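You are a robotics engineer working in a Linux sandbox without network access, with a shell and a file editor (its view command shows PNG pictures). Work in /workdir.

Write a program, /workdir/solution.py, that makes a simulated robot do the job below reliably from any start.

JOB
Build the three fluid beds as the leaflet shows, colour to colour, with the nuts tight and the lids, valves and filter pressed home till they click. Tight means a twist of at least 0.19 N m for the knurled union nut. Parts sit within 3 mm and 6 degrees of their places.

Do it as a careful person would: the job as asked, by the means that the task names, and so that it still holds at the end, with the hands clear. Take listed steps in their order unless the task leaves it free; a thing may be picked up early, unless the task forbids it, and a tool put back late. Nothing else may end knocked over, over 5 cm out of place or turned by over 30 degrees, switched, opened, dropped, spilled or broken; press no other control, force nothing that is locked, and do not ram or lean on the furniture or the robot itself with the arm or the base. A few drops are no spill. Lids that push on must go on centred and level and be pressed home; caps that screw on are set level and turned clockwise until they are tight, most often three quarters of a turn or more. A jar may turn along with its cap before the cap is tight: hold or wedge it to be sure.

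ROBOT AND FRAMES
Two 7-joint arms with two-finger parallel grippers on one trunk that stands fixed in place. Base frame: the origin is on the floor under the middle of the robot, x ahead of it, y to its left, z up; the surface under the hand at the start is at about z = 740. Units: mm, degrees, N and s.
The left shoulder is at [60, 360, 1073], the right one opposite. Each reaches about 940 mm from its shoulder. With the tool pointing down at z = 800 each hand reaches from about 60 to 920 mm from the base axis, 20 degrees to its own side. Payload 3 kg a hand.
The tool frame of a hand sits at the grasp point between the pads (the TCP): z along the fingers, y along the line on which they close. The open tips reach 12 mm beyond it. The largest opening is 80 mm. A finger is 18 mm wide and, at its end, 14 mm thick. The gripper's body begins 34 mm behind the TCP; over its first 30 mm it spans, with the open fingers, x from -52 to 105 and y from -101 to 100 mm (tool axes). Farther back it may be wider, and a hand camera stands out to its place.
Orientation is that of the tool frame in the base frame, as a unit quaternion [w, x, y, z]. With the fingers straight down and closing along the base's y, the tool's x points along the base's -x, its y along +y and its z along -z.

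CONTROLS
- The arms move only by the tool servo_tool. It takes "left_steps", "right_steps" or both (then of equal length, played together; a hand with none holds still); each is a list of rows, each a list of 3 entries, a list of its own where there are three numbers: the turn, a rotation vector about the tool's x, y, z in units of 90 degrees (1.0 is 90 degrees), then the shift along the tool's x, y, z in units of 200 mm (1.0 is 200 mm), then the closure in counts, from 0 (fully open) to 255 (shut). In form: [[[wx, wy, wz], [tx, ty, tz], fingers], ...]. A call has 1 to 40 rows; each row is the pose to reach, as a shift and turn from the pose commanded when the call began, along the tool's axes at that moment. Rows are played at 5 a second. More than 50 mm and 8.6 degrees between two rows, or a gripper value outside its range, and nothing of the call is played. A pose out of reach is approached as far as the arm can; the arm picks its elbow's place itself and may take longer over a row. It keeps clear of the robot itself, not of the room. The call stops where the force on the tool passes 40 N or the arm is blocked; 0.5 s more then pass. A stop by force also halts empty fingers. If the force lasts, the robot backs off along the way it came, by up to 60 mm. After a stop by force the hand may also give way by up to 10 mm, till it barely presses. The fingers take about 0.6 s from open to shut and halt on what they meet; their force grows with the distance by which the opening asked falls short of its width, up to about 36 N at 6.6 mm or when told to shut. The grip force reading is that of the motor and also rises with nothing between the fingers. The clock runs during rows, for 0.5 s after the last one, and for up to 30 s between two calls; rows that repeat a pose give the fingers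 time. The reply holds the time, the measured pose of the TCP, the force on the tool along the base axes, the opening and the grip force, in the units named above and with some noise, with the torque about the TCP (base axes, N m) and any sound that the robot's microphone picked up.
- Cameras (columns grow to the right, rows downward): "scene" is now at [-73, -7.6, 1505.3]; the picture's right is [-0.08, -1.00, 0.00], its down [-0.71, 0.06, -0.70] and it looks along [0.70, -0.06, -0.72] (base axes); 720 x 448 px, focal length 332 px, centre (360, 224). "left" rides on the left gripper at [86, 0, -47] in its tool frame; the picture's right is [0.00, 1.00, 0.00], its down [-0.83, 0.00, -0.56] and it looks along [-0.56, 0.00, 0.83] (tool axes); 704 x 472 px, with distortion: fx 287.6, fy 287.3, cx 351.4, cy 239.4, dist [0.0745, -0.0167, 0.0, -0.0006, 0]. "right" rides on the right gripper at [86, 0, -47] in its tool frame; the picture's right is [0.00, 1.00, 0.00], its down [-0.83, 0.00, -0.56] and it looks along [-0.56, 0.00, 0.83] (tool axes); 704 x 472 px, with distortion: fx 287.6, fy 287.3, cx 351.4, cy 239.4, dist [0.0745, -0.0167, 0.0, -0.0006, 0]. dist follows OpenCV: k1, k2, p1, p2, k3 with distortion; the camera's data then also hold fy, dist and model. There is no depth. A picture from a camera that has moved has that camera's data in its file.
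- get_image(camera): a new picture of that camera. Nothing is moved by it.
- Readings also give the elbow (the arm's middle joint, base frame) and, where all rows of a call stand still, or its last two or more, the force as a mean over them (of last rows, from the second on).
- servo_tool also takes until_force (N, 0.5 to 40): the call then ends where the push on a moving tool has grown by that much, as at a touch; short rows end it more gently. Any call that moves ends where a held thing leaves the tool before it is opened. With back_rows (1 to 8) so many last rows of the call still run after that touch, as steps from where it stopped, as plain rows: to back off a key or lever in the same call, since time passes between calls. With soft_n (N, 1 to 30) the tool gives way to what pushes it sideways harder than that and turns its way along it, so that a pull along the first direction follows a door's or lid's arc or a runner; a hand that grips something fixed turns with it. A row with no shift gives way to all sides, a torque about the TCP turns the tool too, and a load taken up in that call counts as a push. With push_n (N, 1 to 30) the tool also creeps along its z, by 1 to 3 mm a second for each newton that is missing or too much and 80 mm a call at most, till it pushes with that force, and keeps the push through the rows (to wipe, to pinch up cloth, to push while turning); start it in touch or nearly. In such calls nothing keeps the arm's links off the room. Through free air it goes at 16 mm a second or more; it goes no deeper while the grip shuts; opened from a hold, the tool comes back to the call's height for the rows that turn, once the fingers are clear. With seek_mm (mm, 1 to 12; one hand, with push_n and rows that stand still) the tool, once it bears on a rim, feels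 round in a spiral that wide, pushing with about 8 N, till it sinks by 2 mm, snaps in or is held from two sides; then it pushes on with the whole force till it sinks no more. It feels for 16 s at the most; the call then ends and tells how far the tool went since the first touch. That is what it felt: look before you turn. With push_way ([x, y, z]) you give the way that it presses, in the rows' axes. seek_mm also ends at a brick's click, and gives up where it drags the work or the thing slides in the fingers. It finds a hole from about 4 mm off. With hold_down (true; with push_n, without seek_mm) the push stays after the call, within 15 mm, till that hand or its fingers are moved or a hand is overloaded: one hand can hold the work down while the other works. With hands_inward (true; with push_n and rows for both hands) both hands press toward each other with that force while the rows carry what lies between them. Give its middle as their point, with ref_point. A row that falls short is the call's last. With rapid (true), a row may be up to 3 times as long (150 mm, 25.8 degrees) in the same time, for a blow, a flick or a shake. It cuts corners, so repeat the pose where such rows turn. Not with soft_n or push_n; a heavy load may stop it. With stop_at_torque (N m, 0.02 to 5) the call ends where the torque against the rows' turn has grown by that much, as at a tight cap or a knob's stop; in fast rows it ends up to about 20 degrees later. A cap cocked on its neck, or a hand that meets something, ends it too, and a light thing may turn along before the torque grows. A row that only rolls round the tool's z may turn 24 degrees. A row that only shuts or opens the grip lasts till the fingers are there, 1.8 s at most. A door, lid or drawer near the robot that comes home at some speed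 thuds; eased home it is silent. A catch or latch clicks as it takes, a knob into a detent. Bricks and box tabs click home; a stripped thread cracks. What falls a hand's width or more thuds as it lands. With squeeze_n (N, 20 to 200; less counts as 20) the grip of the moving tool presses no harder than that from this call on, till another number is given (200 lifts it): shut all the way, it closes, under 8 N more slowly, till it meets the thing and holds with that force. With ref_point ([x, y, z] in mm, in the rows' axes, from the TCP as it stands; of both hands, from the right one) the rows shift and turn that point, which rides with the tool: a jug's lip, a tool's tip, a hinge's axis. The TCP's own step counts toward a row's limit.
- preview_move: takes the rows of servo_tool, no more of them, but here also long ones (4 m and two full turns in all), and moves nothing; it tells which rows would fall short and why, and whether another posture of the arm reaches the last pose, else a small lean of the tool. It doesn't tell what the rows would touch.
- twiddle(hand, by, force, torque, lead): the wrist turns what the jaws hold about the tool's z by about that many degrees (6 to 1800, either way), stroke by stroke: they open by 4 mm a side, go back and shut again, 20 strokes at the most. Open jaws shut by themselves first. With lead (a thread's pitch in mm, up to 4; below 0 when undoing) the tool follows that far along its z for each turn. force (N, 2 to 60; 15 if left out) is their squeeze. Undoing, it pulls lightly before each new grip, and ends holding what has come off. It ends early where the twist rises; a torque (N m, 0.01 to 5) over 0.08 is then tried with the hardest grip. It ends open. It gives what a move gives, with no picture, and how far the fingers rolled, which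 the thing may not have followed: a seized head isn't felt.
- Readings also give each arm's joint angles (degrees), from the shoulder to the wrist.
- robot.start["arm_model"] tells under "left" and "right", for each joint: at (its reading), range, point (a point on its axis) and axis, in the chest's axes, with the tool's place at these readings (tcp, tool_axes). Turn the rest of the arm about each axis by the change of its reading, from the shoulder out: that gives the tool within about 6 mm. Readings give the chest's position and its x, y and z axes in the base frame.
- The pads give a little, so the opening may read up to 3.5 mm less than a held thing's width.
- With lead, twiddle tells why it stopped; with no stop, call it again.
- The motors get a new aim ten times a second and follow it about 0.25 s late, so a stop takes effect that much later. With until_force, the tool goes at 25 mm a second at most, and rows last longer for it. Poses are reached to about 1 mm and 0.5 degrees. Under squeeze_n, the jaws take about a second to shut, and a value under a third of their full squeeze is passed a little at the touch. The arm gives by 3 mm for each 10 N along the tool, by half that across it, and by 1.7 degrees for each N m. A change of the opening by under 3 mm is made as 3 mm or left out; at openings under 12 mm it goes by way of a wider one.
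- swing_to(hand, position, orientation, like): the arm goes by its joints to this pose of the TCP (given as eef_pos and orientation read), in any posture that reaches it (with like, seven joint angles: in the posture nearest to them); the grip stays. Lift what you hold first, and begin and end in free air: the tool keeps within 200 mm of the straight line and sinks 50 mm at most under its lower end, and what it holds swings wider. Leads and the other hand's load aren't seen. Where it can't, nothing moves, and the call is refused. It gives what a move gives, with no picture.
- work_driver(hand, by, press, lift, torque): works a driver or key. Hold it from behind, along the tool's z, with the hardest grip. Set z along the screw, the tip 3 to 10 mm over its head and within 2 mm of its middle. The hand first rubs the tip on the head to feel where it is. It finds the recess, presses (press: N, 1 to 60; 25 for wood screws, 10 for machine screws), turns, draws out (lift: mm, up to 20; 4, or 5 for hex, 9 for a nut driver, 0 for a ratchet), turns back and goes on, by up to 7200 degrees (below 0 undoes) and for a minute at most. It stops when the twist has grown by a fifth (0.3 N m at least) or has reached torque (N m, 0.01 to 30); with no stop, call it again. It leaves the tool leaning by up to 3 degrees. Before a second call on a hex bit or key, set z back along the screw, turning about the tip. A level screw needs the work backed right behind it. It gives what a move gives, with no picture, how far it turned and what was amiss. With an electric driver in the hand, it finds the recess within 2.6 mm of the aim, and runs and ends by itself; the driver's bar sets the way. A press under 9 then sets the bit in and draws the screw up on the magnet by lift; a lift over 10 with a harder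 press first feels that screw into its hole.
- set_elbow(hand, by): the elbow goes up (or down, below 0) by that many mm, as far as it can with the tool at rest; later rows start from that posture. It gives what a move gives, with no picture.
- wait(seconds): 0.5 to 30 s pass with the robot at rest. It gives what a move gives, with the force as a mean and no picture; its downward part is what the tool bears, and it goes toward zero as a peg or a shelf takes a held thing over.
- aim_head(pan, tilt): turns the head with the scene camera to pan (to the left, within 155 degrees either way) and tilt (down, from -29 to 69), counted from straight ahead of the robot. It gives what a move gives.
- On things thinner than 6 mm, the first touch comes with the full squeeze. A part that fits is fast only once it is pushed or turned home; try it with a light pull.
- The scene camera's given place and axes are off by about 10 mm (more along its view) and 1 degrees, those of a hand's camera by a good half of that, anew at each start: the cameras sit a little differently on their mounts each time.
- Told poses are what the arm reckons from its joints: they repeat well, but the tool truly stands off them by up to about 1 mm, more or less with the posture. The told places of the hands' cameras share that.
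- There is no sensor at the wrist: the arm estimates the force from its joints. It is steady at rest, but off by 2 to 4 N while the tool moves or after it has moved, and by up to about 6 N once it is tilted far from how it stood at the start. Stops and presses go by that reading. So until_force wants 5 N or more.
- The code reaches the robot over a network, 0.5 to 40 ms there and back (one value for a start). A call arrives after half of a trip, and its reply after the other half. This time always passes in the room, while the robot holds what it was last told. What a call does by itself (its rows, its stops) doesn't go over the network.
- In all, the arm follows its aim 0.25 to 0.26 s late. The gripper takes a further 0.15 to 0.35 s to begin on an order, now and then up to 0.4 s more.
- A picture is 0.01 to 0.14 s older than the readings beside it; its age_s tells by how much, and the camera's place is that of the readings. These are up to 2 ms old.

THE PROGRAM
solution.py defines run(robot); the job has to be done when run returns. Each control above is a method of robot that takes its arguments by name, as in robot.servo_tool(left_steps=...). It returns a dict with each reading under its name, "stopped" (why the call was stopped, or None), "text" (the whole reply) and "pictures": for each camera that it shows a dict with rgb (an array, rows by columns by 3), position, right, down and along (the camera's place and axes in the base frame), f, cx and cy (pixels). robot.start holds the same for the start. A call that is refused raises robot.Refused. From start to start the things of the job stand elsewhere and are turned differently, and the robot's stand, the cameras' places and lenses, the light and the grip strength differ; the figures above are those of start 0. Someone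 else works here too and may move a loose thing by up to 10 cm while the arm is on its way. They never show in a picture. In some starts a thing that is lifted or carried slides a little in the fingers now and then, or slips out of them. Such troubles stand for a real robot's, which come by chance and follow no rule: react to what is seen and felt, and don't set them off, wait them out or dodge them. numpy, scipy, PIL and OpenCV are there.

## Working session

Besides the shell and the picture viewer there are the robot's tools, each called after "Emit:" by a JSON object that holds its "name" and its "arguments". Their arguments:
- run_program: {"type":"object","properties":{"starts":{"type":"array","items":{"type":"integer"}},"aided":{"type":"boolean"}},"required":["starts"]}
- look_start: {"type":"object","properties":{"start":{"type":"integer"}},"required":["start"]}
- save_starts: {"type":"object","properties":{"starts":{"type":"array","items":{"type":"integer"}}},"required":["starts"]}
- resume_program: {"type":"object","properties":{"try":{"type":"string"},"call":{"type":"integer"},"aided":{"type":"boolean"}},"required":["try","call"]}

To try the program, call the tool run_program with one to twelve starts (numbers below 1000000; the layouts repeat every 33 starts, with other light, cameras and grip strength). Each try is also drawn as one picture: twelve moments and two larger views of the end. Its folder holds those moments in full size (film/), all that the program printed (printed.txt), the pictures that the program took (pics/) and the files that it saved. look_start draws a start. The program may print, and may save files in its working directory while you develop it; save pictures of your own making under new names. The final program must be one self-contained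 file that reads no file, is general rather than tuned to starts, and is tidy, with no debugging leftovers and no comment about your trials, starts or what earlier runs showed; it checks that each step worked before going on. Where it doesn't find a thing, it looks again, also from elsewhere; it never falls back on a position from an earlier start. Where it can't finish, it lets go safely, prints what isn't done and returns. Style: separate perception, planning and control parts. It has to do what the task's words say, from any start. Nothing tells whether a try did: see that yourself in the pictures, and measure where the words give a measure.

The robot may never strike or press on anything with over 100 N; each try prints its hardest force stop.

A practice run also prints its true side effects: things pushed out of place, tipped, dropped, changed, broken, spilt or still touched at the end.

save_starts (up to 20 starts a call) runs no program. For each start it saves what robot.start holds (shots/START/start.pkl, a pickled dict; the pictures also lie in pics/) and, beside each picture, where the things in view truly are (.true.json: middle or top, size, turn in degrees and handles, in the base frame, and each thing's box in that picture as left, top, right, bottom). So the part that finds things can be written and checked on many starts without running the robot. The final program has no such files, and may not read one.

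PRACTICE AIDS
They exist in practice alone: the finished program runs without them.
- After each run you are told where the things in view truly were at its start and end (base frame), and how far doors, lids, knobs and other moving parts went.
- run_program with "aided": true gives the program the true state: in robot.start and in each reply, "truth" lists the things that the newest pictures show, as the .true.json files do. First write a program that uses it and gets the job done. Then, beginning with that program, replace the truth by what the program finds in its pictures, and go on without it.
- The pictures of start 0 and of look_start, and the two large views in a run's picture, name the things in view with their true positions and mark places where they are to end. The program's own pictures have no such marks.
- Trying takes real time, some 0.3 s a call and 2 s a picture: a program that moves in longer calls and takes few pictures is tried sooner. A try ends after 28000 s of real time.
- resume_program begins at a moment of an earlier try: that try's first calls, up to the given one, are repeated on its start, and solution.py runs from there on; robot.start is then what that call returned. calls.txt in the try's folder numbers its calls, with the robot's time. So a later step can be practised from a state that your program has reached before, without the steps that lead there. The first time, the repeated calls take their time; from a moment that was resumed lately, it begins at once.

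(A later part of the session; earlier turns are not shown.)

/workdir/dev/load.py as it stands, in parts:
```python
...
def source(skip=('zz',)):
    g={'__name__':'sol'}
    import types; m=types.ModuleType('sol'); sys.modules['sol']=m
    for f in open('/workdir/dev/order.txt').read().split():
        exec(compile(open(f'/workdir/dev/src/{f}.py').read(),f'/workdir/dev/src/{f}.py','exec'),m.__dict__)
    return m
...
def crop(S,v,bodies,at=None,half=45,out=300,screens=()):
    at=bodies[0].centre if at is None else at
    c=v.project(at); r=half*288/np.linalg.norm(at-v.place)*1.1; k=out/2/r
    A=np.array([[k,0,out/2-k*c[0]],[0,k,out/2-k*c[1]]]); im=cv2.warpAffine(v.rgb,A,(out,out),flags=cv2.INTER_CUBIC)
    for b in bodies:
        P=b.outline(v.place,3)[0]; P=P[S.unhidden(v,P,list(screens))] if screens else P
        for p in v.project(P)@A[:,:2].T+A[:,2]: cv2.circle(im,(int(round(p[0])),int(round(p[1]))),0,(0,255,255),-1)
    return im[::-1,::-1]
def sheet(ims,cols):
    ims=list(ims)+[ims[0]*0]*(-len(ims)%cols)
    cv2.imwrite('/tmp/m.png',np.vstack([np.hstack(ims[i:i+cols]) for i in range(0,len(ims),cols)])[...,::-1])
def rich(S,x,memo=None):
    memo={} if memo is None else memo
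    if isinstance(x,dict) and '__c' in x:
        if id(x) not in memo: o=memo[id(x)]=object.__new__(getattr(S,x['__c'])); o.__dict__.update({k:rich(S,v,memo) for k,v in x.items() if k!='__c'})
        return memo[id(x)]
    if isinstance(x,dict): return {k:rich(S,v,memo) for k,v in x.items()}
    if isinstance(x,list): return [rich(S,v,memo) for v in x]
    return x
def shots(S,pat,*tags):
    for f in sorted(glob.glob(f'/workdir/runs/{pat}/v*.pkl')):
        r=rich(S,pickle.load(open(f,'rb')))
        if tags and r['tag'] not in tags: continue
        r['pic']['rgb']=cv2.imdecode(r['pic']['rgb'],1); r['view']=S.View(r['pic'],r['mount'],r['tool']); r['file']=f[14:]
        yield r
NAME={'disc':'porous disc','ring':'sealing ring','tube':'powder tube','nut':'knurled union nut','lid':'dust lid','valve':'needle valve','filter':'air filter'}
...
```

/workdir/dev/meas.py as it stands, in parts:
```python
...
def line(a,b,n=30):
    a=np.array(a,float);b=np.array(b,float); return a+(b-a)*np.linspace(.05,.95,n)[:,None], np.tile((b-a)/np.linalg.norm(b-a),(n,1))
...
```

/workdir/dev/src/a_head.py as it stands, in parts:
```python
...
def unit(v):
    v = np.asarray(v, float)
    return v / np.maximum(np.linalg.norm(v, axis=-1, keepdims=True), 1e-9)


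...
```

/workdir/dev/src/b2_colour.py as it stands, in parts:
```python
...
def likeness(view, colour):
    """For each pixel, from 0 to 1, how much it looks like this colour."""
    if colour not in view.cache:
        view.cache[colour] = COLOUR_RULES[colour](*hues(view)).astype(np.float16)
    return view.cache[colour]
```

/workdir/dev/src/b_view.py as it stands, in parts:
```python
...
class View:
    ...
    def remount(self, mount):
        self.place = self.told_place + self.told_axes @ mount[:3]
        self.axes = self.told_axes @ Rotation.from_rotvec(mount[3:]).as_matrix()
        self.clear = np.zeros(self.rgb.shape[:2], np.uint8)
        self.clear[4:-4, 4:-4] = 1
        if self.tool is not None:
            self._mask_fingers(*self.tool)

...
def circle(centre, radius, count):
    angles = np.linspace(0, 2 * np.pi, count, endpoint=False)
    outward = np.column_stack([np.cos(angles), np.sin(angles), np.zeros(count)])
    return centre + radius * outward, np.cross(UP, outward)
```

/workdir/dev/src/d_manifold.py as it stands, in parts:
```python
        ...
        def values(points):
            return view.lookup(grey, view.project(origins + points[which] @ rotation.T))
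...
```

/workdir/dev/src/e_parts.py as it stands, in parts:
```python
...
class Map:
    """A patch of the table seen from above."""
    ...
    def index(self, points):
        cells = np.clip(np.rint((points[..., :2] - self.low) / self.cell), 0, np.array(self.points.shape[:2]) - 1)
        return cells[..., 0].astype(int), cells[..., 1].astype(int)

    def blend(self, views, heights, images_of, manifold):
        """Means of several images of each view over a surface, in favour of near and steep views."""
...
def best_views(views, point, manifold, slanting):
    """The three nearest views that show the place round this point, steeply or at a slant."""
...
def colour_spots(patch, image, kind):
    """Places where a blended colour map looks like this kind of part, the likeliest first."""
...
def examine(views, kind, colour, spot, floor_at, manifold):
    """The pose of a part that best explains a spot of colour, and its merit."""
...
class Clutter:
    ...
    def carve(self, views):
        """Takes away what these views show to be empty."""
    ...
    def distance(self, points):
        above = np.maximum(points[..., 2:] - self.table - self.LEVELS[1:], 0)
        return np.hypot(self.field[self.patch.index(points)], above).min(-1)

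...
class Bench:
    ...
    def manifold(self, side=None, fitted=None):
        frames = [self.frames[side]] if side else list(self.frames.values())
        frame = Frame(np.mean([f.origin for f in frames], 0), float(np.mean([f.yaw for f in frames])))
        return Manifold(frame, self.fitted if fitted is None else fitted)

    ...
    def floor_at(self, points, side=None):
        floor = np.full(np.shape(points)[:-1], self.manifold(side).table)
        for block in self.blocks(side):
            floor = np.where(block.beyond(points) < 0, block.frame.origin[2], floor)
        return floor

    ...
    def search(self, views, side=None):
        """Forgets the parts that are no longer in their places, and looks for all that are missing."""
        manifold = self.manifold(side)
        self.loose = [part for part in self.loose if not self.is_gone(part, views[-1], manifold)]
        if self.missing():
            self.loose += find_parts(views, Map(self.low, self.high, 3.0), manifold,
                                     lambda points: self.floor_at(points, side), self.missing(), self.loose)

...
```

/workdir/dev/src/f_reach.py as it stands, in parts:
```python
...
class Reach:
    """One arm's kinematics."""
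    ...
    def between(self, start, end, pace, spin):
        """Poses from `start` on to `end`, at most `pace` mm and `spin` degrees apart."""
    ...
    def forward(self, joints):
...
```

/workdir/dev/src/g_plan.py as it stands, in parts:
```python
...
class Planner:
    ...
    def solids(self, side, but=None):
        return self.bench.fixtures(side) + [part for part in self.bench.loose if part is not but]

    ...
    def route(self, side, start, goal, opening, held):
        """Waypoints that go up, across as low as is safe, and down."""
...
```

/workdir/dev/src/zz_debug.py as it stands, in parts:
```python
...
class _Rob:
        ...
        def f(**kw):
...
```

Emit:
{"name": "run_program", "arguments": {"starts": [0,1,2,3,4,5,8], "aided": true}}

```text
start 0: the program ran to its end; ended at 309 s after 190 calls; force stops 0; side effects: none; picture: runs/026_start0/film.png
truly, at the start (base frame, mm): porous disc middle [746.0, 100.0, 745.0], turned 138.0 degrees; sealing ring middle [517.0, 212.0, 744.0], turned 179.0 degrees; powder tube middle [726.0, -350.0, 771.0], turned -117.0 degrees; porous disc middle [675.0, 189.0, 745.0], turned -154.0 degrees; sealing ring middle [795.0, 178.0, 744.0], turned 143.0 degrees; powder tube middle [732.0, -222.0, 771.0], turned 163.0 degrees; porous disc middle [772.0, 403.0, 745.0], turned 10.0 degrees; sealing ring middle [544.0, 58.0, 744.0], turned -47.0 degrees; powder tube middle [837.0, -392.0, 771.0], turned 141.0 degrees; knurled union nut middle [585.0, -277.0, 749.0], turned 64.0 degrees; dust lid middle [500.0, -21.0, 747.0], turned 178.0 degrees; needle valve middle [654.0, 137.0, 748.0], turned 101.0 degrees; knurled union nut middle [540.0, -404.0, 749.0], turned -170.0 degrees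; dust lid middle [798.0, 257.0, 747.0], turned 78.0 degrees; needle valve middle [536.0, 57.0, 752.0], turned 5.0 degrees; knurled union nut middle [650.0, -439.0, 749.0], turned 91.0 degrees
truly, at the end (base frame, mm): porous disc middle [677.0, -110.0, 776.0], turned 167.0 degrees; sealing ring middle [677.0, 80.0, 785.0], turned -150.0 degrees; powder tube middle [726.0, -350.0, 771.0], turned -117.0 degrees; porous disc middle [677.0, -15.0, 776.0], turned -108.0 degrees; sealing ring middle [677.0, -15.0, 785.0], turned 169.0 degrees; powder tube middle [732.0, -222.0, 771.0], turned 163.0 degrees; porous disc middle [677.0, 80.0, 776.0], turned 25.0 degrees; sealing ring middle [544.0, 58.0, 744.0], turned -47.0 degrees; powder tube middle [837.0, -392.0, 771.0], turned 141.0 degrees; knurled union nut middle [585.0, -277.0, 749.0], turned 64.0 degrees; dust lid middle [500.0, -21.0, 747.0], turned 178.0 degrees; needle valve middle [654.0, 137.0, 748.0], turned 101.0 degrees; knurled union nut middle [540.0, -404.0, 749.0], turned -170.0 degrees; dust lid middle [798.0, 257.0, 747.0], turned 78.0 degrees; needle valve middle [536.0, 57.0, 752.0], turned 5.0 degrees; knurled union nut middle [650.0, -439.0, 749.0], turned 91.0 degrees
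Trying again: the disc is no longer where it was.
Trying again: the valve can't be taken as planned.
Trying again: no hand can get at the valve.
Trying again: no hand can get at the valve.
Trying again: no hand can get at the valve.
Trying again: no hand can get at the valve.
Trying again: no hand can get at the valve.
Stopped: no hand can get at the valve. Not done: fit ring (1), fit purple tube (1), fit green tube (1), fit orange tube (1), fit nut (3), fit purple lid (1), fit green lid (1), fit orange lid (1), fit valve (3), fit filter (1).
real 323 cpu 65

start 1: the program ran to its end; ended at 522 s after 338 calls; force stops 0; side effects: none; picture: runs/026_start1/film.png
truly, at the start (base frame, mm): porous disc middle [516.0, 170.0, 745.0], turned 71.0 degrees; sealing ring middle [830.0, 255.0, 744.0], turned 67.0 degrees; powder tube middle [456.0, -468.0, 771.0], turned -160.0 degrees; porous disc middle [553.0, 295.0, 745.0], turned 138.0 degrees; sealing ring middle [746.0, 366.0, 744.0], turned 120.0 degrees; powder tube middle [588.0, -248.0, 771.0], turned -75.0 degrees; porous disc middle [799.0, 155.0, 745.0], turned -153.0 degrees; sealing ring middle [594.0, 184.0, 744.0], turned -109.0 degrees; powder tube middle [505.0, 25.0, 771.0], turned -51.0 degrees; knurled union nut middle [721.0, -314.0, 749.0], turned -30.0 degrees; dust lid middle [697.0, 55.0, 747.0], turned 88.0 degrees; needle valve middle [658.0, -208.0, 748.0], turned -8.0 degrees; knurled union nut middle [443.0, -167.0, 749.0], turned -116.0 degrees; dust lid middle [668.0, 231.0, 747.0], turned 106.0 degrees; needle valve middle [689.0, -150.0, 748.0], turned -120.0 degrees; knurled union nut middle [601.0, -393.0, 749.0], turned 48.0 degrees
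truly, at the end (base frame, mm): porous disc middle [627.0, -110.0, 776.0], turned 131.0 degrees; sealing ring middle [626.0, -14.0, 785.0], turned 112.0 degrees; powder tube middle [456.0, -468.0, 771.0], turned -160.0 degrees; porous disc middle [627.0, 80.0, 776.0], turned 168.0 degrees; sealing ring middle [627.0, 79.0, 785.0], turned 135.0 degrees; powder tube middle [588.0, -248.0, 771.0], turned -75.0 degrees; porous disc middle [627.0, -15.0, 776.0], turned -124.0 degrees; sealing ring middle [627.0, -110.0, 785.0], turned -78.0 degrees; powder tube middle [505.0, 25.0, 771.0], turned -51.0 degrees; knurled union nut middle [721.0, -314.0, 749.0], turned -30.0 degrees; dust lid middle [697.0, 55.0, 747.0], turned 88.0 degrees; needle valve middle [658.0, -208.0, 748.0], turned -8.0 degrees; knurled union nut middle [443.0, -167.0, 749.0], turned -116.0 degrees; dust lid middle [668.0, 231.0, 747.0], turned 106.0 degrees; needle valve middle [689.0, -150.0, 748.0], turned -120.0 degrees; knurled union nut middle [601.0, -393.0, 749.0], turned 48.0 degrees
Trying again: the left arm was stopped: stopped in row 3 (left hand): the held thing left the tool; the commanded pose is now the measured one.
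Trying again: the left arm was stopped: stopped in row 7 (left hand): the held thing left the tool; the commanded pose is now the measured one.
Trying again: no hand can get at the purple tube.
Trying again: no hand can get at the purple tube.
Trying again: no hand can get at the purple tube.
Trying again: no hand can get at the purple tube.
Trying again: no hand can get at the purple tube.
Trying again: no hand can get at the purple tube.
ld_step
    self.persist(self.make_room)
    ~~~~~~~~~~~~^^^^^^^^^^^^^^^^
  File "solution.py", line 2120, in g
    r=f(self,*a,**k)
  File "solution.py", line 2030, in persist
    return step(*arguments)
  File "solution.py", line 2011, in make_room
    self.set_aside(part)
    ~~~~~~~~~~~~~~^^^^^^
  File "solution.py", line 2126, in g
    if _D.troubles>_MAXT: raise SystemError('too many troubles')
                          ^^^^^^^^^^^^^^^^^^^^^^^^^^^^^^^^^^^^^^
SystemError: too many troubles

real 688 cpu 129

start 2: the program ran to its end; ended at 1285 s after 786 calls; force stops 0; side effects: fb tube2 on the floor; picture: runs/026_start2/film.png
truly, at the start (base frame, mm): porous disc middle [842.0, 372.0, 745.0], turned -105.0 degrees; sealing ring middle [392.0, 308.0, 744.0], turned 91.0 degrees; powder tube middle [483.0, -350.0, 771.0], turned -178.0 degrees; porous disc middle [415.0, 181.0, 745.0], turned -66.0 degrees; sealing ring middle [657.0, 266.0, 744.0], turned 11.0 degrees; powder tube middle [876.0, -246.0, 771.0], turned 124.0 degrees; porous disc middle [652.0, 359.0, 745.0], turned -64.0 degrees; sealing ring middle [744.0, 315.0, 744.0], turned 41.0 degrees; powder tube middle [420.0, -10.0, 771.0], turned -147.0 degrees; knurled union nut middle [659.0, -164.0, 749.0], turned -5.0 degrees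; dust lid middle [770.0, 149.0, 747.0], turned -72.0 degrees; needle valve middle [742.0, 269.0, 748.0], turned -99.0 degrees; knurled union nut middle [626.0, -262.0, 749.0], turned -139.0 degrees; dust lid middle [815.0, 250.0, 747.0], turned -88.0 degrees; needle valve middle [731.0, -190.0, 748.0], turned -85.0 degrees; knurled union nut middle [751.0, -263.0, 749.0], turned -172.0 degrees
truly, at the end (base frame, mm): powder tube middle [627.0, 180.0, 820.0], turned 168.0 degrees; porous disc middle [627.0, -10.0, 776.0], turned -19.0 degrees; sealing ring middle [627.0, -10.0, 785.0], turned 73.0 degrees; powder tube middle [627.0, 85.0, 820.0], turned -35.0 degrees; knurled union nut middle [659.0, -164.0, 749.0], turned -5.0 degrees; dust lid middle [770.0, 149.0, 747.0], turned -72.0 degrees; needle valve middle [742.0, 269.0, 748.0], turned -99.0 degrees; knurled union nut middle [626.0, -262.0, 749.0], turned -139.0 degrees; dust lid middle [815.0, 250.0, 747.0], turned -88.0 degrees; needle valve middle [731.0, -190.0, 748.0], turned -85.0 degrees; knurled union nut middle [751.0, -263.0, 749.0], turned -172.0 degrees; dust lid middle [606.0, 442.0, 747.0], turned -139.0 degrees; air filter middle [489.0, -214.0, 753.0], turned 57.0 degrees; thick washer middle [550.0, -430.0, 744.0], turned -90.0 degrees; cavity insert middle [570.0, -505.0, 749.0], turned -87.0 degrees; cavity insert middle [690.0, -505.0, 749.0], turned -90.0 degrees
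Trying again: the disc is no longer where it was.
Trying again: the right arm was stopped: out of reach.
Trying again: the right arm was stopped: stopped in row 10 (right hand): the held thing left the tool; the commanded pose is now the measured one.
Trying again: can't find: tube orange.
Trying again: can't find: tube orange.
Trying again: can't find: tube orange.
Trying again: can't find: tube orange.
Trying again: can't find: tube orange.

    ~~~~~~~~~~~~~~~^^^^^^
  File "solution.py", line 2046, in build_step
    self.persist(self.fit, seat)
    ~~~~~~~~~~~~^^^^^^^^^^^^^^^^
  File "solution.py", line 2120, in g
    r=f(self,*a,**k)
  File "solution.py", line 2029, in persist
    self.find_missing(place)
    ~~~~~~~~~~~~~~~~~^^^^^^^
  File "solution.py", line 2126, in g
    if _D.troubles>_MAXT: raise SystemError('too many troubles')
                          ^^^^^^^^^^^^^^^^^^^^^^^^^^^^^^^^^^^^^^
SystemError: too many troubles

real 1593 cpu 387

start 3: the program ran to its end; ended at 1957 s after 1197 calls; force stops 0; side effects: none; picture: runs/026_start3/film.png
truly, at the start (base frame, mm): porous disc middle [501.0, 86.0, 745.0], turned -43.0 degrees; sealing ring middle [816.0, 162.0, 744.0], turned -78.0 degrees; powder tube middle [643.0, -273.0, 771.0], turned -3.0 degrees; porous disc middle [673.0, 226.0, 745.0], turned -167.0 degrees; sealing ring middle [704.0, 124.0, 744.0], turned 79.0 degrees; powder tube middle [389.0, -112.0, 771.0], turned -161.0 degrees; porous disc middle [623.0, 332.0, 745.0], turned -62.0 degrees; sealing ring middle [519.0, -51.0, 744.0], turned 0.0 degrees; powder tube middle [508.0, -161.0, 771.0], turned 42.0 degrees; knurled union nut middle [691.0, -445.0, 749.0], turned 134.0 degrees; dust lid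 middle [592.0, 197.0, 747.0], turned 139.0 degrees; needle valve middle [680.0, 27.0, 748.0], turned -48.0 degrees; knurled union nut middle [535.0, -247.0, 749.0], turned 177.0 degrees; dust lid middle [753.0, 51.0, 747.0], turned -34.0 degrees; needle valve middle [869.0, -337.0, 748.0], turned -145.0 degrees; knurled union nut middle [769.0, -341.0, 749.0], turned 157.0 degrees
truly, at the end (base frame, mm): powder tube middle [627.0, 80.0, 820.0], turned -33.0 degrees; powder tube middle [626.0, -15.0, 820.0], turned 130.0 degrees; powder tube middle [627.0, -110.0, 820.0], turned -2.0 degrees; knurled union nut middle [627.0, -110.0, 792.0], turned 164.0 degrees; dust lid middle [627.0, 80.0, 847.0], turned 169.0 degrees; needle valve middle [564.0, 80.0, 777.0], turned -168.0 degrees; knurled union nut middle [627.0, 80.0, 792.0], turned -168.0 degrees; dust lid middle [626.0, -15.0, 847.0], turned 11.0 degrees; needle valve middle [563.0, -110.0, 777.0], turned -173.0 degrees; knurled union nut middle [627.0, -15.0, 792.0], turned -173.0 degrees; dust lid middle [627.0, -110.0, 847.0], turned -157.0 degrees; needle valve middle [563.0, -15.0, 777.0], turned 166.0 degrees; air filter middle [593.0, -173.0, 787.0], turned -85.0 degrees
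The three fluid beds are built.
real 2237 cpu 320

start 4: the program ran to its end; ended at 2261 s after 1398 calls; force stops 0; side effects: none; picture: runs/026_start4/film.png
truly, at the start (base frame, mm): porous disc middle [715.0, 256.0, 745.0], turned 150.0 degrees; sealing ring middle [506.0, 445.0, 744.0], turned -47.0 degrees; powder tube middle [827.0, -118.0, 771.0], turned -77.0 degrees; porous disc middle [520.0, 223.0, 745.0], turned 162.0 degrees; sealing ring middle [490.0, 84.0, 744.0], turned -36.0 degrees; powder tube middle [426.0, -122.0, 771.0], turned -139.0 degrees; porous disc middle [874.0, 452.0, 745.0], turned 168.0 degrees; sealing ring middle [604.0, 251.0, 744.0], turned 29.0 degrees; powder tube middle [762.0, -232.0, 771.0], turned -7.0 degrees; knurled union nut middle [498.0, -28.0, 749.0], turned 106.0 degrees; dust lid middle [712.0, 149.0, 747.0], turned -126.0 degrees; needle valve middle [699.0, 374.0, 748.0], turned 84.0 degrees; knurled union nut middle [469.0, -325.0, 749.0], turned 134.0 degrees; dust lid middle [897.0, 323.0, 747.0], turned -46.0 degrees; needle valve middle [513.0, -215.0, 748.0], turned 135.0 degrees; knurled union nut middle [549.0, -142.0, 749.0], turned 74.0 degrees
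truly, at the end (base frame, mm): powder tube middle [627.0, 180.0, 820.0], turned -167.0 degrees; powder tube middle [627.0, 85.0, 820.0], turned 161.0 degrees; powder tube middle [627.0, -9.0, 820.0], turned -37.0 degrees; knurled union nut middle [627.0, 180.0, 792.0], turned 121.0 degrees; dust lid middle [627.0, 180.0, 847.0], turned -142.0 degrees; needle valve middle [562.0, 180.0, 777.0], turned 179.0 degrees; knurled union nut middle [627.0, -10.0, 792.0], turned 148.0 degrees; dust lid middle [627.0, 85.0, 847.0], turned 59.0 degrees; needle valve middle [562.0, -10.0, 777.0], turned -178.0 degrees; knurled union nut middle [627.0, 85.0, 792.0], turned 75.0 degrees; dust lid middle [627.0, -9.0, 847.0], turned -5.0 degrees; needle valve middle [562.0, 85.0, 777.0], turned 163.0 degrees; air filter middle [593.0, -73.0, 787.0], turned -146.0 degrees
Trying again: the disc is no longer where it was.
Trying again: the left arm was stopped: stopped in row 10 (left hand): the arm was blocked (forearm on something outside); the commanded pose is now the measured one.
Trying again: the left arm was stopped: stopped in row 5 (left hand): the arm was blocked (forearm on something outside); the commanded pose is now the measured one.
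Trying again: the left arm was stopped: stopped in row 4 (left hand): the arm was blocked (forearm on something outside); the commanded pose is now the measured one.
Trying again: the valve can't be taken as planned.
Trying again: the filter can't be taken as planned.
The three fluid beds are built.
real 2409 cpu 291

start 5: the program ran to its end; ended at 2187 s after 1342 calls; force stops 1, the hardest at 50 N; side effects: none; picture: runs/026_start5/film.png
truly, at the start (base frame, mm): porous disc middle [572.0, 285.0, 745.0], turned 100.0 degrees; sealing ring middle [859.0, 247.0, 744.0], turned -178.0 degrees; powder tube middle [733.0, -404.0, 771.0], turned 121.0 degrees; porous disc middle [773.0, 216.0, 745.0], turned 80.0 degrees; sealing ring middle [755.0, 315.0, 744.0], turned 129.0 degrees; powder tube middle [684.0, -211.0, 771.0], turned -40.0 degrees; porous disc middle [543.0, 399.0, 745.0], turned 95.0 degrees; sealing ring middle [417.0, 32.0, 744.0], turned -163.0 degrees; powder tube middle [894.0, -430.0, 771.0], turned -98.0 degrees; knurled union nut middle [438.0, -366.0, 749.0], turned 34.0 degrees; dust lid middle [695.0, 57.0, 747.0], turned -41.0 degrees; needle valve middle [455.0, -84.0, 748.0], turned -156.0 degrees; knurled union nut middle [371.0, -147.0, 749.0], turned -97.0 degrees; dust lid middle [675.0, 150.0, 747.0], turned 102.0 degrees; needle valve middle [675.0, 214.0, 748.0], turned -88.0 degrees; knurled union nut middle [474.0, -211.0, 749.0], turned 83.0 degrees
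truly, at the end (base frame, mm): powder tube middle [627.0, 80.0, 820.0], turned 106.0 degrees; powder tube middle [627.0, -14.0, 820.0], turned -69.0 degrees; powder tube middle [627.0, -109.0, 820.0], turned -158.0 degrees; knurled union nut middle [627.0, -110.0, 792.0], turned 65.0 degrees; dust lid middle [627.0, 80.0, 847.0], turned -57.0 degrees; needle valve middle [563.0, -15.0, 777.0], turned -97.0 degrees; knurled union nut middle [627.0, 80.0, 792.0], turned -112.0 degrees; dust lid middle [627.0, -14.0, 847.0], turned -169.0 degrees; needle valve middle [563.0, 80.0, 777.0], turned -168.0 degrees; knurled union nut middle [627.0, -15.0, 792.0], turned 81.0 degrees; dust lid middle [627.0, -109.0, 847.0], turned -36.0 degrees; needle valve middle [563.0, -110.0, 777.0], turned 167.0 degrees; air filter middle [593.0, -173.0, 787.0], turned 67.0 degrees
Trying again: the ring is no longer where it was.
Trying again: the right arm was stopped: stopped in row 12 (right hand): the held thing left the tool; the commanded pose is now the measured one.
Trying again: the valve is no longer where it was.
Trying again: the right arm was stopped: stopped in row 11 (right hand): the held thing left the tool; the commanded pose is now the measured one.
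Trying again: the filter can't be taken as planned.
The three fluid beds are built.
real 2386 cpu 333

start 8: the program ran to its end; ended at 2149 s after 1320 calls; force stops 0; side effects: none; picture: runs/026_start8/film.png
truly, at the start (base frame, mm): porous disc middle [550.0, 242.0, 745.0], turned 63.0 degrees; sealing ring middle [669.0, 304.0, 744.0], turned 169.0 degrees; powder tube middle [488.0, -42.0, 771.0], turned 64.0 degrees; porous disc middle [743.0, 434.0, 745.0], turned -74.0 degrees; sealing ring middle [612.0, 394.0, 744.0], turned 86.0 degrees; powder tube middle [602.0, -437.0, 771.0], turned -30.0 degrees; porous disc middle [718.0, 83.0, 745.0], turned -164.0 degrees; sealing ring middle [641.0, 212.0, 744.0], turned 127.0 degrees; powder tube middle [409.0, -365.0, 771.0], turned -97.0 degrees; knurled union nut middle [380.0, -198.0, 749.0], turned 35.0 degrees; dust lid middle [792.0, 94.0, 747.0], turned -160.0 degrees; needle valve middle [691.0, 17.0, 748.0], turned -14.0 degrees; knurled union nut middle [733.0, -352.0, 749.0], turned -62.0 degrees; dust lid middle [842.0, 296.0, 747.0], turned 38.0 degrees; needle valve middle [719.0, 204.0, 748.0], turned -77.0 degrees; knurled union nut middle [664.0, -262.0, 749.0], turned 84.0 degrees
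truly, at the end (base frame, mm): powder tube middle [627.0, 80.0, 820.0], turned -1.0 degrees; powder tube middle [627.0, -15.0, 820.0], turned -51.0 degrees; powder tube middle [627.0, -109.0, 820.0], turned -167.0 degrees; knurled union nut middle [627.0, 80.0, 792.0], turned 65.0 degrees; dust lid middle [627.0, 80.0, 847.0], turned -144.0 degrees; needle valve middle [563.0, -15.0, 777.0], turned -177.0 degrees; knurled union nut middle [627.0, -110.0, 792.0], turned -32.0 degrees; dust lid middle [627.0, -15.0, 847.0], turned 68.0 degrees; needle valve middle [563.0, 80.0, 777.0], turned -166.0 degrees; knurled union nut middle [627.0, -15.0, 792.0], turned 100.0 degrees; dust lid middle [627.0, -109.0, 847.0], turned 87.0 degrees; needle valve middle [563.0, -110.0, 777.0], turned -172.0 degrees; air filter middle [593.0, -173.0, 787.0], turned -144.0 degrees
The three fluid beds are built.
real 2353 cpu 297
```

```bash
cd /workdir
for n in 1 2 5; do echo "-- $n"; grep -B7 "STOP.*left the tool" runs/026_start$n/log.txt | sed 's/  */ /g; s/Mz [-0-9.]* //; s/q \[[^]]*\]//; s/; the commanded.*//; s/ servo//' | cut -c1-150; done
```

```text
-- 1
 137 202 . l 3 [516.5 171. 757.7] F [ 0.7 0.7 -1. ] w 57.0  
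 138 203 . l 3 [516.9 170.8 758.7] F [ 0.9 0.5 -0.9] w 57.0  
 139 204 . l 2 [516.9 170.7 758.8] F [ 1.2 0.3 -0.7] w 43.3  
 140 206 . l 3 [516.8 170.7 788.9] F [ 0.5 0.1 -1. ] w 43.3  
 140 206 held disc [ 0.1 -0. 13.8] t180 h180 left yaw -45 lean 0 open 57
 140 206 insert disc [0. 0. 8.] t0 h0
 140 206 line_up disc [0. 0. 8.] t0 h0
 141 207 . l 13 [524.9 157.9 827.4] F [ 0. 1. -1.1] w 25.3  STOP stopped in row 3 (left hand): the held thing left the tool
--
 151 222 . l 10 until_f [516.6 169.8 757.3] F [-0.7 1. 0.2] w 56.8  
 152 223 . l 1 [516.7 169.9 757.5] F [-0.7 1.1 0.2] w 56.8  
 153 224 . l 2 [516.6 169.9 757.5] F [-0.6 1.1 0.2] w 43.1  
 154 225 . l 3 [516.9 170.3 787.7] F [ 0.9 0.4 -0.8] w 43.1  
 154 225 held disc [ 0.1 0. 12.5] t180 h-180 left yaw -45 lean 0 open 57
 154 225 insert disc [0. 0. 8.] t0 h0
 154 225 line_up disc [0. 0. 8.] t0 h0
 155 227 . l 13 [572. 78.3 824.2] F [ 1.3 1.4 -0.3] w 25.7  STOP stopped in row 7 (left hand): the held thing left the tool
-- 2
 325 504 . r 10 until_f [419.8 -8.9 792.8] F [-0.9 -0.8 1.7] w 52.1  
 326 505 . r 1 [419.8 -8.9 792.9] F [-0.9 -0.8 1.6] w 52.1  
 327 507 . r 2 [419.8 -8.9 792.9] F [-0.9 -0.8 1.6] w 39.8  
 328 508 . r 3 [420.2 -8.9 822.9] F [-1.4 1.1 -0.2] w 39.8  
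 328 508 held orange tube [ 0. -0. 21.3] t180 h-180 right yaw 60 lean 0 open 52
 328 508 insert orange tube [ 0. -95. 52.] t0 h0
 328 508 line_up orange tube [ 0. -95. 52.] t0 h0
 329 510 . r 13 [595.2 -8. 860.6] F [-1.4 0.1 -0.9] w 30.7  STOP stopped in row 10 (right hand): the held thing left the tool
-- 5
1150 1878 . r 3 [ 441.5 -160.9 758.7] F [-1.2 3.1 0.5] w 29.5  
1151 1879 . r 3 [ 441.7 -160.7 757.6] F [-0.9 2.6 0.7] w 29.5  
1152 1880 . r 2 [ 441.7 -160.6 757.6] F [-0.8 2.5 1.1] w 16.5  
1153 1881 . r 3 [ 442. -160.7 787.5] F [-1.1 2.1 1.8] w 16.5  
1153 1881 held valve [ 3.3 -0. 16.6] t144 h180 right yaw -30 lean -47 open 29
1153 1881 insert valve [-64. 0. 9.3] t0 h0
1153 1881 line_up valve [-64. 0. 9.3] t0 h0
1154 1884 . r 16 [537. -41.4 816.8] F [-2.1 -0.1 -1.9] w 0.0  STOP stopped in row 12 (right hand): the held thing left the tool
--
1220 1999 . r 3 [ 849.7 -284.9 756.1] F [-1.7 0.6 -0.8] w 50.0  
1221 2000 . r 3 [ 848.6 -284. 755.9] F [-2. 0.3 -0.9] w 50.0  
1222 2001 . r 3 [ 848.7 -284.9 754.7] F [-1.5 0.5 -0.9] w 50.0  
1223 2002 . r 2 [ 849.2 -284.6 755.1] F [-1.5 -0.3 -1. ] w 35.5  
1224 2004 . r 3 [ 848.9 -284.5 785.1] F [-1.3 1. -1.6] w 35.5  
1224 2004 held valve [1.3 0. 6.3] t96 h-91 right yaw 8 lean 10 open 50
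1224 2004 put_down 6.5
1225 2006 . r 21 [ 634.9 -218.7 797.1] F [-1.7 -1.4 -0.8] w 0.0  STOP stopped in row 11 (right hand): the held thing left the tool
```

```bash
cd /workdir; grep -A22 "STOP.*left the tool" runs/026_start2/log.txt | sed 's/  */ /g; s/F \[.*//; s/ servo//' | cut -c1-110 | tr '\n' '|'; cd dev; rm -f /tmp/m.png; python - <<'E'
from load import *
S=source(); ims=[]
for r in shots(S,'026_start2','find_missing'):
    if 329<r['n']<345:
        print(r['n'],[(t['centre'],t['tilt'],t['yaw']) for t in r['truth'] if t['name']=='powder tube' and t['centre'][2]<815])
        ims.append(cv2.resize(r['view'].rgb[::-1,::-1],None,fx=.6,fy=.6))
sheet(ims[:3],3)
for n,lo,hi in ((1,141,148),(1,155,162),(5,1154,1162),(5,1225,1233)):
  for r in shots(S,f'026_start{n}'):
    if lo<r['n']<hi: print(n,r['n'],r['tag'],[(t['centre'],t['tilt']) for t in r['truth'] if t['name']==('porous disc' if n==1 else 'needle valve')])
E
```

```text
 329 510 . r 13 [595.2 -8. 860.6] | 329 510 TROUBLE the right arm was stopped: stopped in row 10 (right hand): the held thing left the tool; the | 330 512 . r 5 [595.3 -8.1 860.5] | 330 512 find_missing [595.2 -8. 860.6]| 331 514 . r 7 [646.7 -8.3 926.2] | 332 514 look find_missing| 333 518 . r 16 [595.1 41.1 966.3] | 334 518 look find_missing| 335 520 . r 8 [442.5 -31.1 945.9] | 336 520 look find_missing| 337 523 . r 9 [642. -31. 945.7] | 338 523 look find_missing| 339 525 . r 9 [744.3 -24.9 946.2] | 340 525 look find_missing| 341 530 . r 13 [ 783.5 -270.2 945.5] | 342 530 look find_missing| 343 533 . r 8 [ 623.3 -270.7 945.9] | 344 533 look find_missing| 345 537 . r 9 [ 443.5 -271.5 945.4] | 346 537 look find_missing| 347 539 . r 1 [ 443.8 -271.4 970.2] | 348 540 . r 1 [ 460.1 -271.2 969.9] | 349 541 . swing r 0 [ 460.3 -271.1 970.2] |332 [([720.0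, -50.0, 45.0], 99, 179.0)]
334 [([1052.0, 287.0, 21.0], 92, 39.0)]
336 [([1052.0, 287.0, 21.0], 92, 39.0)]
338 [([1052.0, 287.0, 21.0], 92, 39.0)]
340 [([1052.0, 287.0, 21.0], 92, 39.0)]
342 [([1052.0, 287.0, 21.0], 92, 39.0)]
344 [([1052.0, 287.0, 21.0], 92, 39.0)]
1 144 find_missing [([516.0, 170.0, 745.0], 0), ([627.0, 80.0, 776.0], 0), ([799.0, 155.0, 745.0], 0)]
1 147 take [([516.0, 170.0, 745.0], 0), ([627.0, 80.0, 776.0], 0), ([799.0, 155.0, 745.0], 0)]
1 158 find_missing [([554.0, 113.0, 773.0], 0), ([627.0, 80.0, 776.0], 0), ([799.0, 155.0, 745.0], 0)]
1 161 take [([554.0, 113.0, 773.0], 0), ([627.0, 80.0, 776.0], 0), ([799.0, 155.0, 745.0], 0)]
5 1157 find_missing [([485.0, -81.0, 758.0], 180), ([563.0, 80.0, 777.0], 0)]
5 1160 take [([485.0, -81.0, 758.0], 180), ([563.0, 80.0, 777.0], 0)]
5 1228 find_missing [([563.0, -15.0, 777.0], 1), ([563.0, 80.0, 777.0], 0)]
5 1231 take [([563.0, -15.0, 777.0], 1), ([563.0, 80.0, 777.0], 0)]
```

View /tmp/m.png

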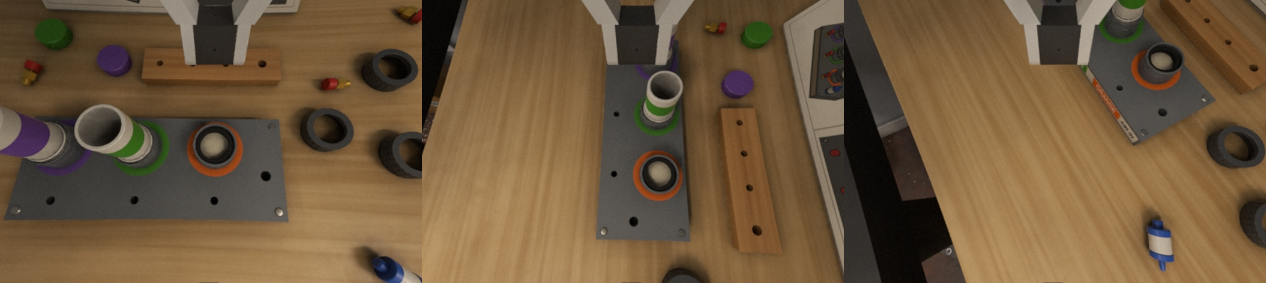

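```bash
cd /workdir/dev; cat >> load.py <<'E'
def last_bench(S,run,upto=99999):
    fs=sorted(glob.glob(f'/workdir/runs/{run}/ck*.pkl'),key=lambda f:int(f.split('ck')[-1][:-4])); fs=[f for f in fs if int(f.split('ck')[-1][:-4])<=upto]
    B=rich(S,pickle.load(open(fs[-1],'rb')))['bench']; f=[f for f in sorted(glob.glob(f'/workdir/runs/{run}/v*.pkl')) if int(f[-8:-4])<=upto][-1]; r=rich(S,pickle.load(open(f,'rb')))
    B.loose,B.fitted=r['loose'],r['fitted']; B.clutter.carve([])
    start=pickle.load(open('/workdir/shots/0/start.pkl','rb')); RE={s:S.Reach(start,s) for s in('left','right')}
    return B,S.Planner(B,RE),RE
E
grep -A14 "set_aside ring" ../runs/026_start0/log.txt | head -18 | sed 's/  */ /g; s/F \[.*//; s/ servo//' | cut -c1-170
python - <<'E'
from load import *
S=source()
B,P,RE=last_bench(S,'026_start1')
for p in B.loose:
    if p.kind=='tube': print(p,p.centre,p.tilt,[ (round(float(s.distance(p.centre[None])[0])),str(s)[:12]) for s in P.solids(None,p) if s.distance(p.centre[None])[0]<110])
c=B.clutter; im=cv2.applyColorMap((c.heights*.88).astype(np.uint8),cv2.COLORMAP_JET); im[c.to_edge==0]=0
for p in B.loose: i,j=c.patch.index(p.centre); cv2.circle(im,(int(j),int(i)),int(p.radius/4),(255,255,255),1)
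cv2.imwrite('/tmp/m.png',cv2.resize(im[::-1,::-1],None,fx=2.5,fy=2.5,interpolation=0))
E
grep -B3 "STOP.*blocked" ../runs/026_start4/log.txt | sed 's/  */ /g; s/F \[[^]]*\]//; s/ servo//; s/: the arm was.*//' | cut -c1-170;  grep -B3 "STOP.*passed its" ../runs/026_start5/log.txt | sed 's/  */ /g; s/ servo//; s/(the read.*//' | cut -c1-200
```

```text
 182 261 set_aside ring [543.3 57.8 743.5] t0 h155
 182 261 set_aside valve [536.5 57.5 748.9] t71 h-178 1
 182 261 take valve [536.5 57.5 748.9] t71 h-178 
 183 269 . l 2 [700.6 -26.8 875.7] 
 184 271 . l 8 [590.6 59.6 865. ] 
 185 271 look take
 185 271 measure valve [536.5 57.5 748.9] t71 h-178 left
 185 271 -> valve [535.1 56.8 749.4] t54 h-177 true [536.0, 57.0, 752.0] tilt 60 err [-0.9 -0.2 -2.6]
 185 271 TROUBLE the valve can't be taken as planned
 185 271 find_missing [590.6 59.6 865. ]
 185 271 fit ring [ 0. -95. 17.] t0 h0
 185 271 set_aside ring [543.3 57.8 743.5] t0 h155
 185 271 set_aside valve [535.1 56.8 749.4] t54 h-177 1
 185 271 set_aside ring [543.3 57.8 743.5] t0 h155 2
 185 271 set_aside valve [535.1 56.8 749.4] t54 h-177 3
 185 271 TROUBLE no hand can get at the valve
 185 271 find_missing [590.6 59.6 865. ]
 185 271 fit ring [ 0. -95. 17.] t0 h0
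orange tube [504.2   26.32 770.02] 0.9883507411014545 [(39, 'Block(frame='), (109, 'socket'), (104, 'socket')]
purple tube [920.97   9.17 761.15] 94.09542508874553 [(0, '<sol.Clutter')]
green tube [ 587.39 -247.21  770.79] 0.13589189156426504 [(53, 'Block(frame='), (65, 'valve')]
 90 137 . l 3 [874.4 517.3 789. ]  Mz -0.17 w 43.3 q [-25 67 19 68 -1 22 -35] 
 90 137 held disc [ 6.7 -0. 12.7] t150 h180 left yaw -15 lean 30 open 57
 90 137 put_down 90.0
 91 140 . l 23 [722.3 439.1 786.2]  Mz -0.1 w 43.3 q [-44 50 36 111 1 10 -66] STOP stopped in row 10 (left hand)
 91 140 TROUBLE the left arm was stopped: stopped in row 10 (left hand)
 92 142 . l 5 [722.3 438.9 786.1]  Mz -0.14 w 43.3 q [-44 50 36 111 1 10 -66] 
 92 142 put_down 90.0
 93 145 . l 17 [672.8 406.4 785.5]  Mz 0.1 w 43.3 q [-48 46 40 121 5 10 -76] STOP stopped in row 5 (left hand)
 93 145 TROUBLE the left arm was stopped: stopped in row 5 (left hand)
 94 146 . l 5 [672.8 406.5 785.4]  Mz 0.09 w 43.3 q [-48 46 40 121 5 10 -76] 
 94 146 put_down 90.0
 95 148 . l 12 [639.7 392.2 785.2]  Mz -0.12 w 43.3 q [-52 44 43 127 3 10 -80] STOP stopped in row 4 (left hand)
 515 853 . r 2 [603.9 84.3 800.9] F [-6.2 1.2 -2.5] Mz -0.09 w 54.0 q [ 79 54 -41 106 -10 11 76] 
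 516 854 . r 3 stop_at [595.7 91.2 800.9] F [-15.8 0.1 0.4] Mz -0.19 w 44.5 q [ 82 56 -42 102 -7 21 82] STOP stopped in row 3 (right hand): the torque grew by the amount asked; the commanded pose is n
 516 854 twist 0.50 
 517 856 . r 2 [587.1 94. 799.8] F [-3.1 -0.3 -1.3] Mz 0.11 w 21.0 q [ 83 56 -42 102 -7 22 83] STOP stopped in row 1 (right hand): the force on the tool passed its limit at 50 N 
```

View /tmp/m.png

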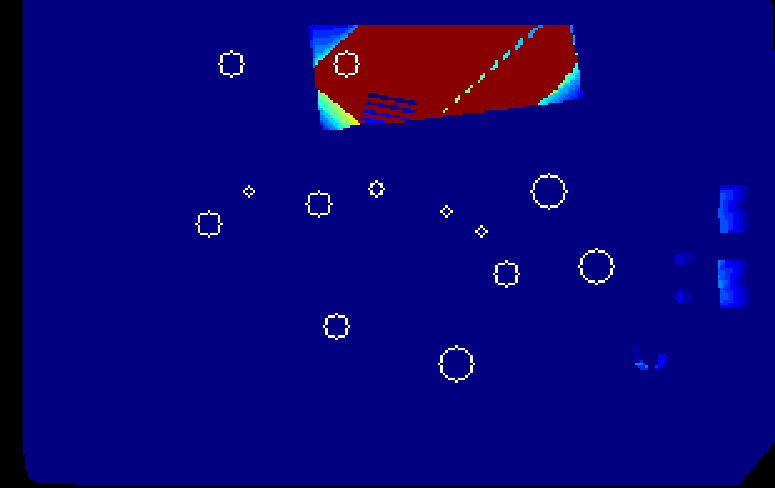

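```bash
cd /workdir/dev; cat > t_elbow.py <<'E'
from load import *
import re
from scipy.spatial.transform import Rotation
S=source(); start=pickle.load(open('../shots/0/start.pkl','rb')); RE={s[0]:S.Reach(start,s) for s in('left','right')}
def moves(pat):
    for f in sorted(glob.glob(f'/workdir/runs/{pat}/log.txt')):
        last={}
        for l in open(f):
            m=re.search(r'\. (servo|swing) (.) (\d+) .* q \[([^]]*)\](.*)',l)
            if not m: continue
            q=np.array(m[4].split(),float)
            if m[1]=='servo' and m[2] in last: yield m[2],int(m[3]),last[m[2]],q,f[14:24]+l[:5]
            last[m[2]]=q
def swivel(R,q):
    p,r,P,A=R.forward(q); a=S.unit(P[5]-R.shoulder); out=S.unit(np.cross(S.UP,a))*R.sign; up=np.cross(a,out)*R.sign; e=P[3]-R.shoulder
    return np.degrees(np.arctan2(e@out,e@up)),np.degrees(np.arcsin(-r[:,2]@out)),np.degrees(np.arcsin(r[:,2]@S.unit(a*[1,1,0]))),P[3][1]*R.sign
def sim(R,q,goal,W,n=8):
    q=q.copy(); p,r=R.forward(q)[:2]
    for pp,rr in R.between((p,r),goal,35,8):
        for _ in range(2):
            t,T,P,A=R.forward(q); e=np.r_[pp-t,200*Rotation.from_matrix(rr@T.T).as_rotvec()]; J=np.vstack([np.cross(A,t-P).T,200*A.T])
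            q+=np.degrees(W*(J.T@np.linalg.solve((J*W)@J.T+10*np.eye(6),e)))
    return q
if __name__=='__main__':
    M=[m for m in moves('026*') if m[1]>=6 and abs(m[2]-m[3]).max()>15 and abs(m[2][0])<65]
    M=M[::3]; print(len(M))
    d=np.array([swivel(RE[s],b)[0]-swivel(RE[s],a)[0] for s,n,a,b,_ in M])
    e=np.array([swivel(RE[s],b)[0]-swivel(RE[s],sim(RE[s],a,RE[s].forward(b)[:2],np.ones(7)))[0] for s,n,a,b,_ in M])
    print('change',np.percentile(abs(d),[50,90,99]),'min-norm residual',np.percentile(abs(e),[50,90,99]))
    for i in np.argsort(-abs(e))[:8]: print(M[i][4],M[i][:4],round(d[i]),round(e[i]))
    for s,n,a,b,t in moves('026_start4'):
        if 78<int(t[10:])<97 and n>4: print(t,n,b,np.round(swivel(RE[s],b)),sim(RE[s],a,RE[s].forward(b)[:2],np.ones(7)).round())
E
python t_elbow.py | sed 's/array//g; s/\. */ /g; s/  */ /g'
```

```text
308
change [ 3 59 14 46 32 8 ] min-norm residual [0 24 0 92 4 11]
026_start4 74 ('l', 20, ([ -7 , 62 , 15 , 55 , -37 , 63 , -88 ]), ([-17 , 64 , 14 , 66 , -7 , 34 , -22 ])) 0 180
026_start51097 ('l', 19, ([ 6 , 69 , -2 , 51 , 25 , 101 , 27 ]), ([ 82 , 44 , -53 , 137 , -28 , -17 , 76 ])) -33 -7
026_start8 293 ('r', 18, ([ 26 , 24 , 6 , 116 , -11 , 22 , 15 ]), ([ 1 , -26 , -11 , 156 , 0 , 51 , -114 ])) 3 6
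026_start31069 ('r', 25, ([ 18 , 52 , 11 , 83 , -12 , 46 , 20 ]), ([ 6 , 22 , 20 , 147 , -31 , 14 , -66 ])) -1 -4
026_start81252 ('r', 16, ([-13 , 34 , 28 , 126 , 18 , 60 , 31 ]), ([ 77 , 40 , -46 , 141 , -8 , -19 , 54 ])) -45 4
026_start0 4 ('l', 9, ([ 12 , 4 , 6 , 116 , 0 , 61 , 18 ]), ([ 10 , -35 , -9 , 113 , -5 , 101 , 1 ])) 10 4
026_start81177 ('l', 25, ([ 21 , 53 , 9 , 82 , -10 , 47 , 18 ]), ([ -13 , 12 , 45 , 137 , -15 , 35 , -127 ])) 1 -3
026_start81129 ('l', 24, ([ 9 , 44 , 4 , 97 , -4 , 38 , -61 ]), ([ 4 , 25 , 25 , 142 , -36 , 18 , -150 ])) 8 -2
026_start4 80 20 [-25 65 19 70 -1 22 -35 ] [ 18 14 25 471 ] [-10 110 19 -16 -1 61 -36 ]
026_start4 84 10 [-24 71 19 64 -1 22 -36 ] [ 19 14 25 467 ] [-24 71 19 64 -1 22 -36 ]
026_start4 91 23 [-44 50 36 111 1 10 -66 ] [ 28 24 18 523 ] [-46 51 37 111 -6 10 -61 ]
026_start4 92 5 [-44 50 36 111 1 10 -66 ] [ 28 24 18 523 ] [-44 50 36 111 1 10 -66 ]
026_start4 93 17 [-48 46 40 121 5 10 -76 ] [ 28 26 14 526 ] [-50 47 41 121 -1 10 -72 ]
026_start4 94 5 [-48 46 40 121 5 10 -76 ] [ 28 26 14 526 ] [-48 46 40 121 5 10 -76 ]
026_start4 95 12 [-52 44 43 127 3 10 -80 ] [ 29 27 12 533 ] [-52 44 43 127 3 10 -80 ]
026_start4 96 5 [-52 44 43 127 3 10 -80 ] [ 29 27 12 533 ] [-52 44 43 127 3 10 -80 ]
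```

```bash
cd /workdir/dev
cat >> load.py <<'E'
def survey_of(S,run):
    R=list(shots(S,run,'survey')); st=rich(S,pickle.load(open(sorted(glob.glob(f'/workdir/runs/{run}/ck*.pkl'))[0],'rb')))
    for r in R: r['view'].remount(st['arms'][r['side']]['mount'])
    T={(t['name'],tuple(np.round(np.array(t['centre'])/6))):t for r in R for t in r['truth'] if t['name'] in NAME.values()}
    return [r['view'] for r in R],st['bench'],list(T.values())
E
rm -f /tmp/m.png; python - <<'E'
from load import *
S=source(); V,B,T=survey_of(S,'026_start1'); B.fitted=[]; m=B.manifold(); p=np.array([456,-468,771.])
bv=S.best_views(V,p-[0,0,23],m,True); b,merit=S.examine(V,'tube','purple',p*[1,1,0],B.floor_at,m); print(b.centre,b.tilt,merit)
patch=S.Map(B.low,B.high,3.0); im=patch.blend(V,B.floor_at(patch.points)+33,lambda v:[S.likeness(v,'purple')],m)[0]
for s in S.colour_spots(patch,im,'tube')[:12]:
    b2,m2=S.examine(V,'tube','purple',s,B.floor_at,m); print(s,b2.centre,round(b2.tilt),round(m2,2))
sheet([crop(S,v,[b],at=p,half=60) for v in bv]+[cv2.resize(np.dstack([(im*255).astype(np.uint8)[::-1,::-1]]*3),(300,300))],4)
E
```

```text
[ 455.57 -468.96  769.88] 2.255874758120392 0.5917501419909748
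[684.9   48.75   0.  ] [688.2   44.53 761.08] 95 0.41
[ 885.9  -194.25    0.  ] [ 890.28 -178.75  760.07] 91 0.31
[894.9  -26.25   0.  ] [903.42 -42.67 761.24] 92 0.2
```

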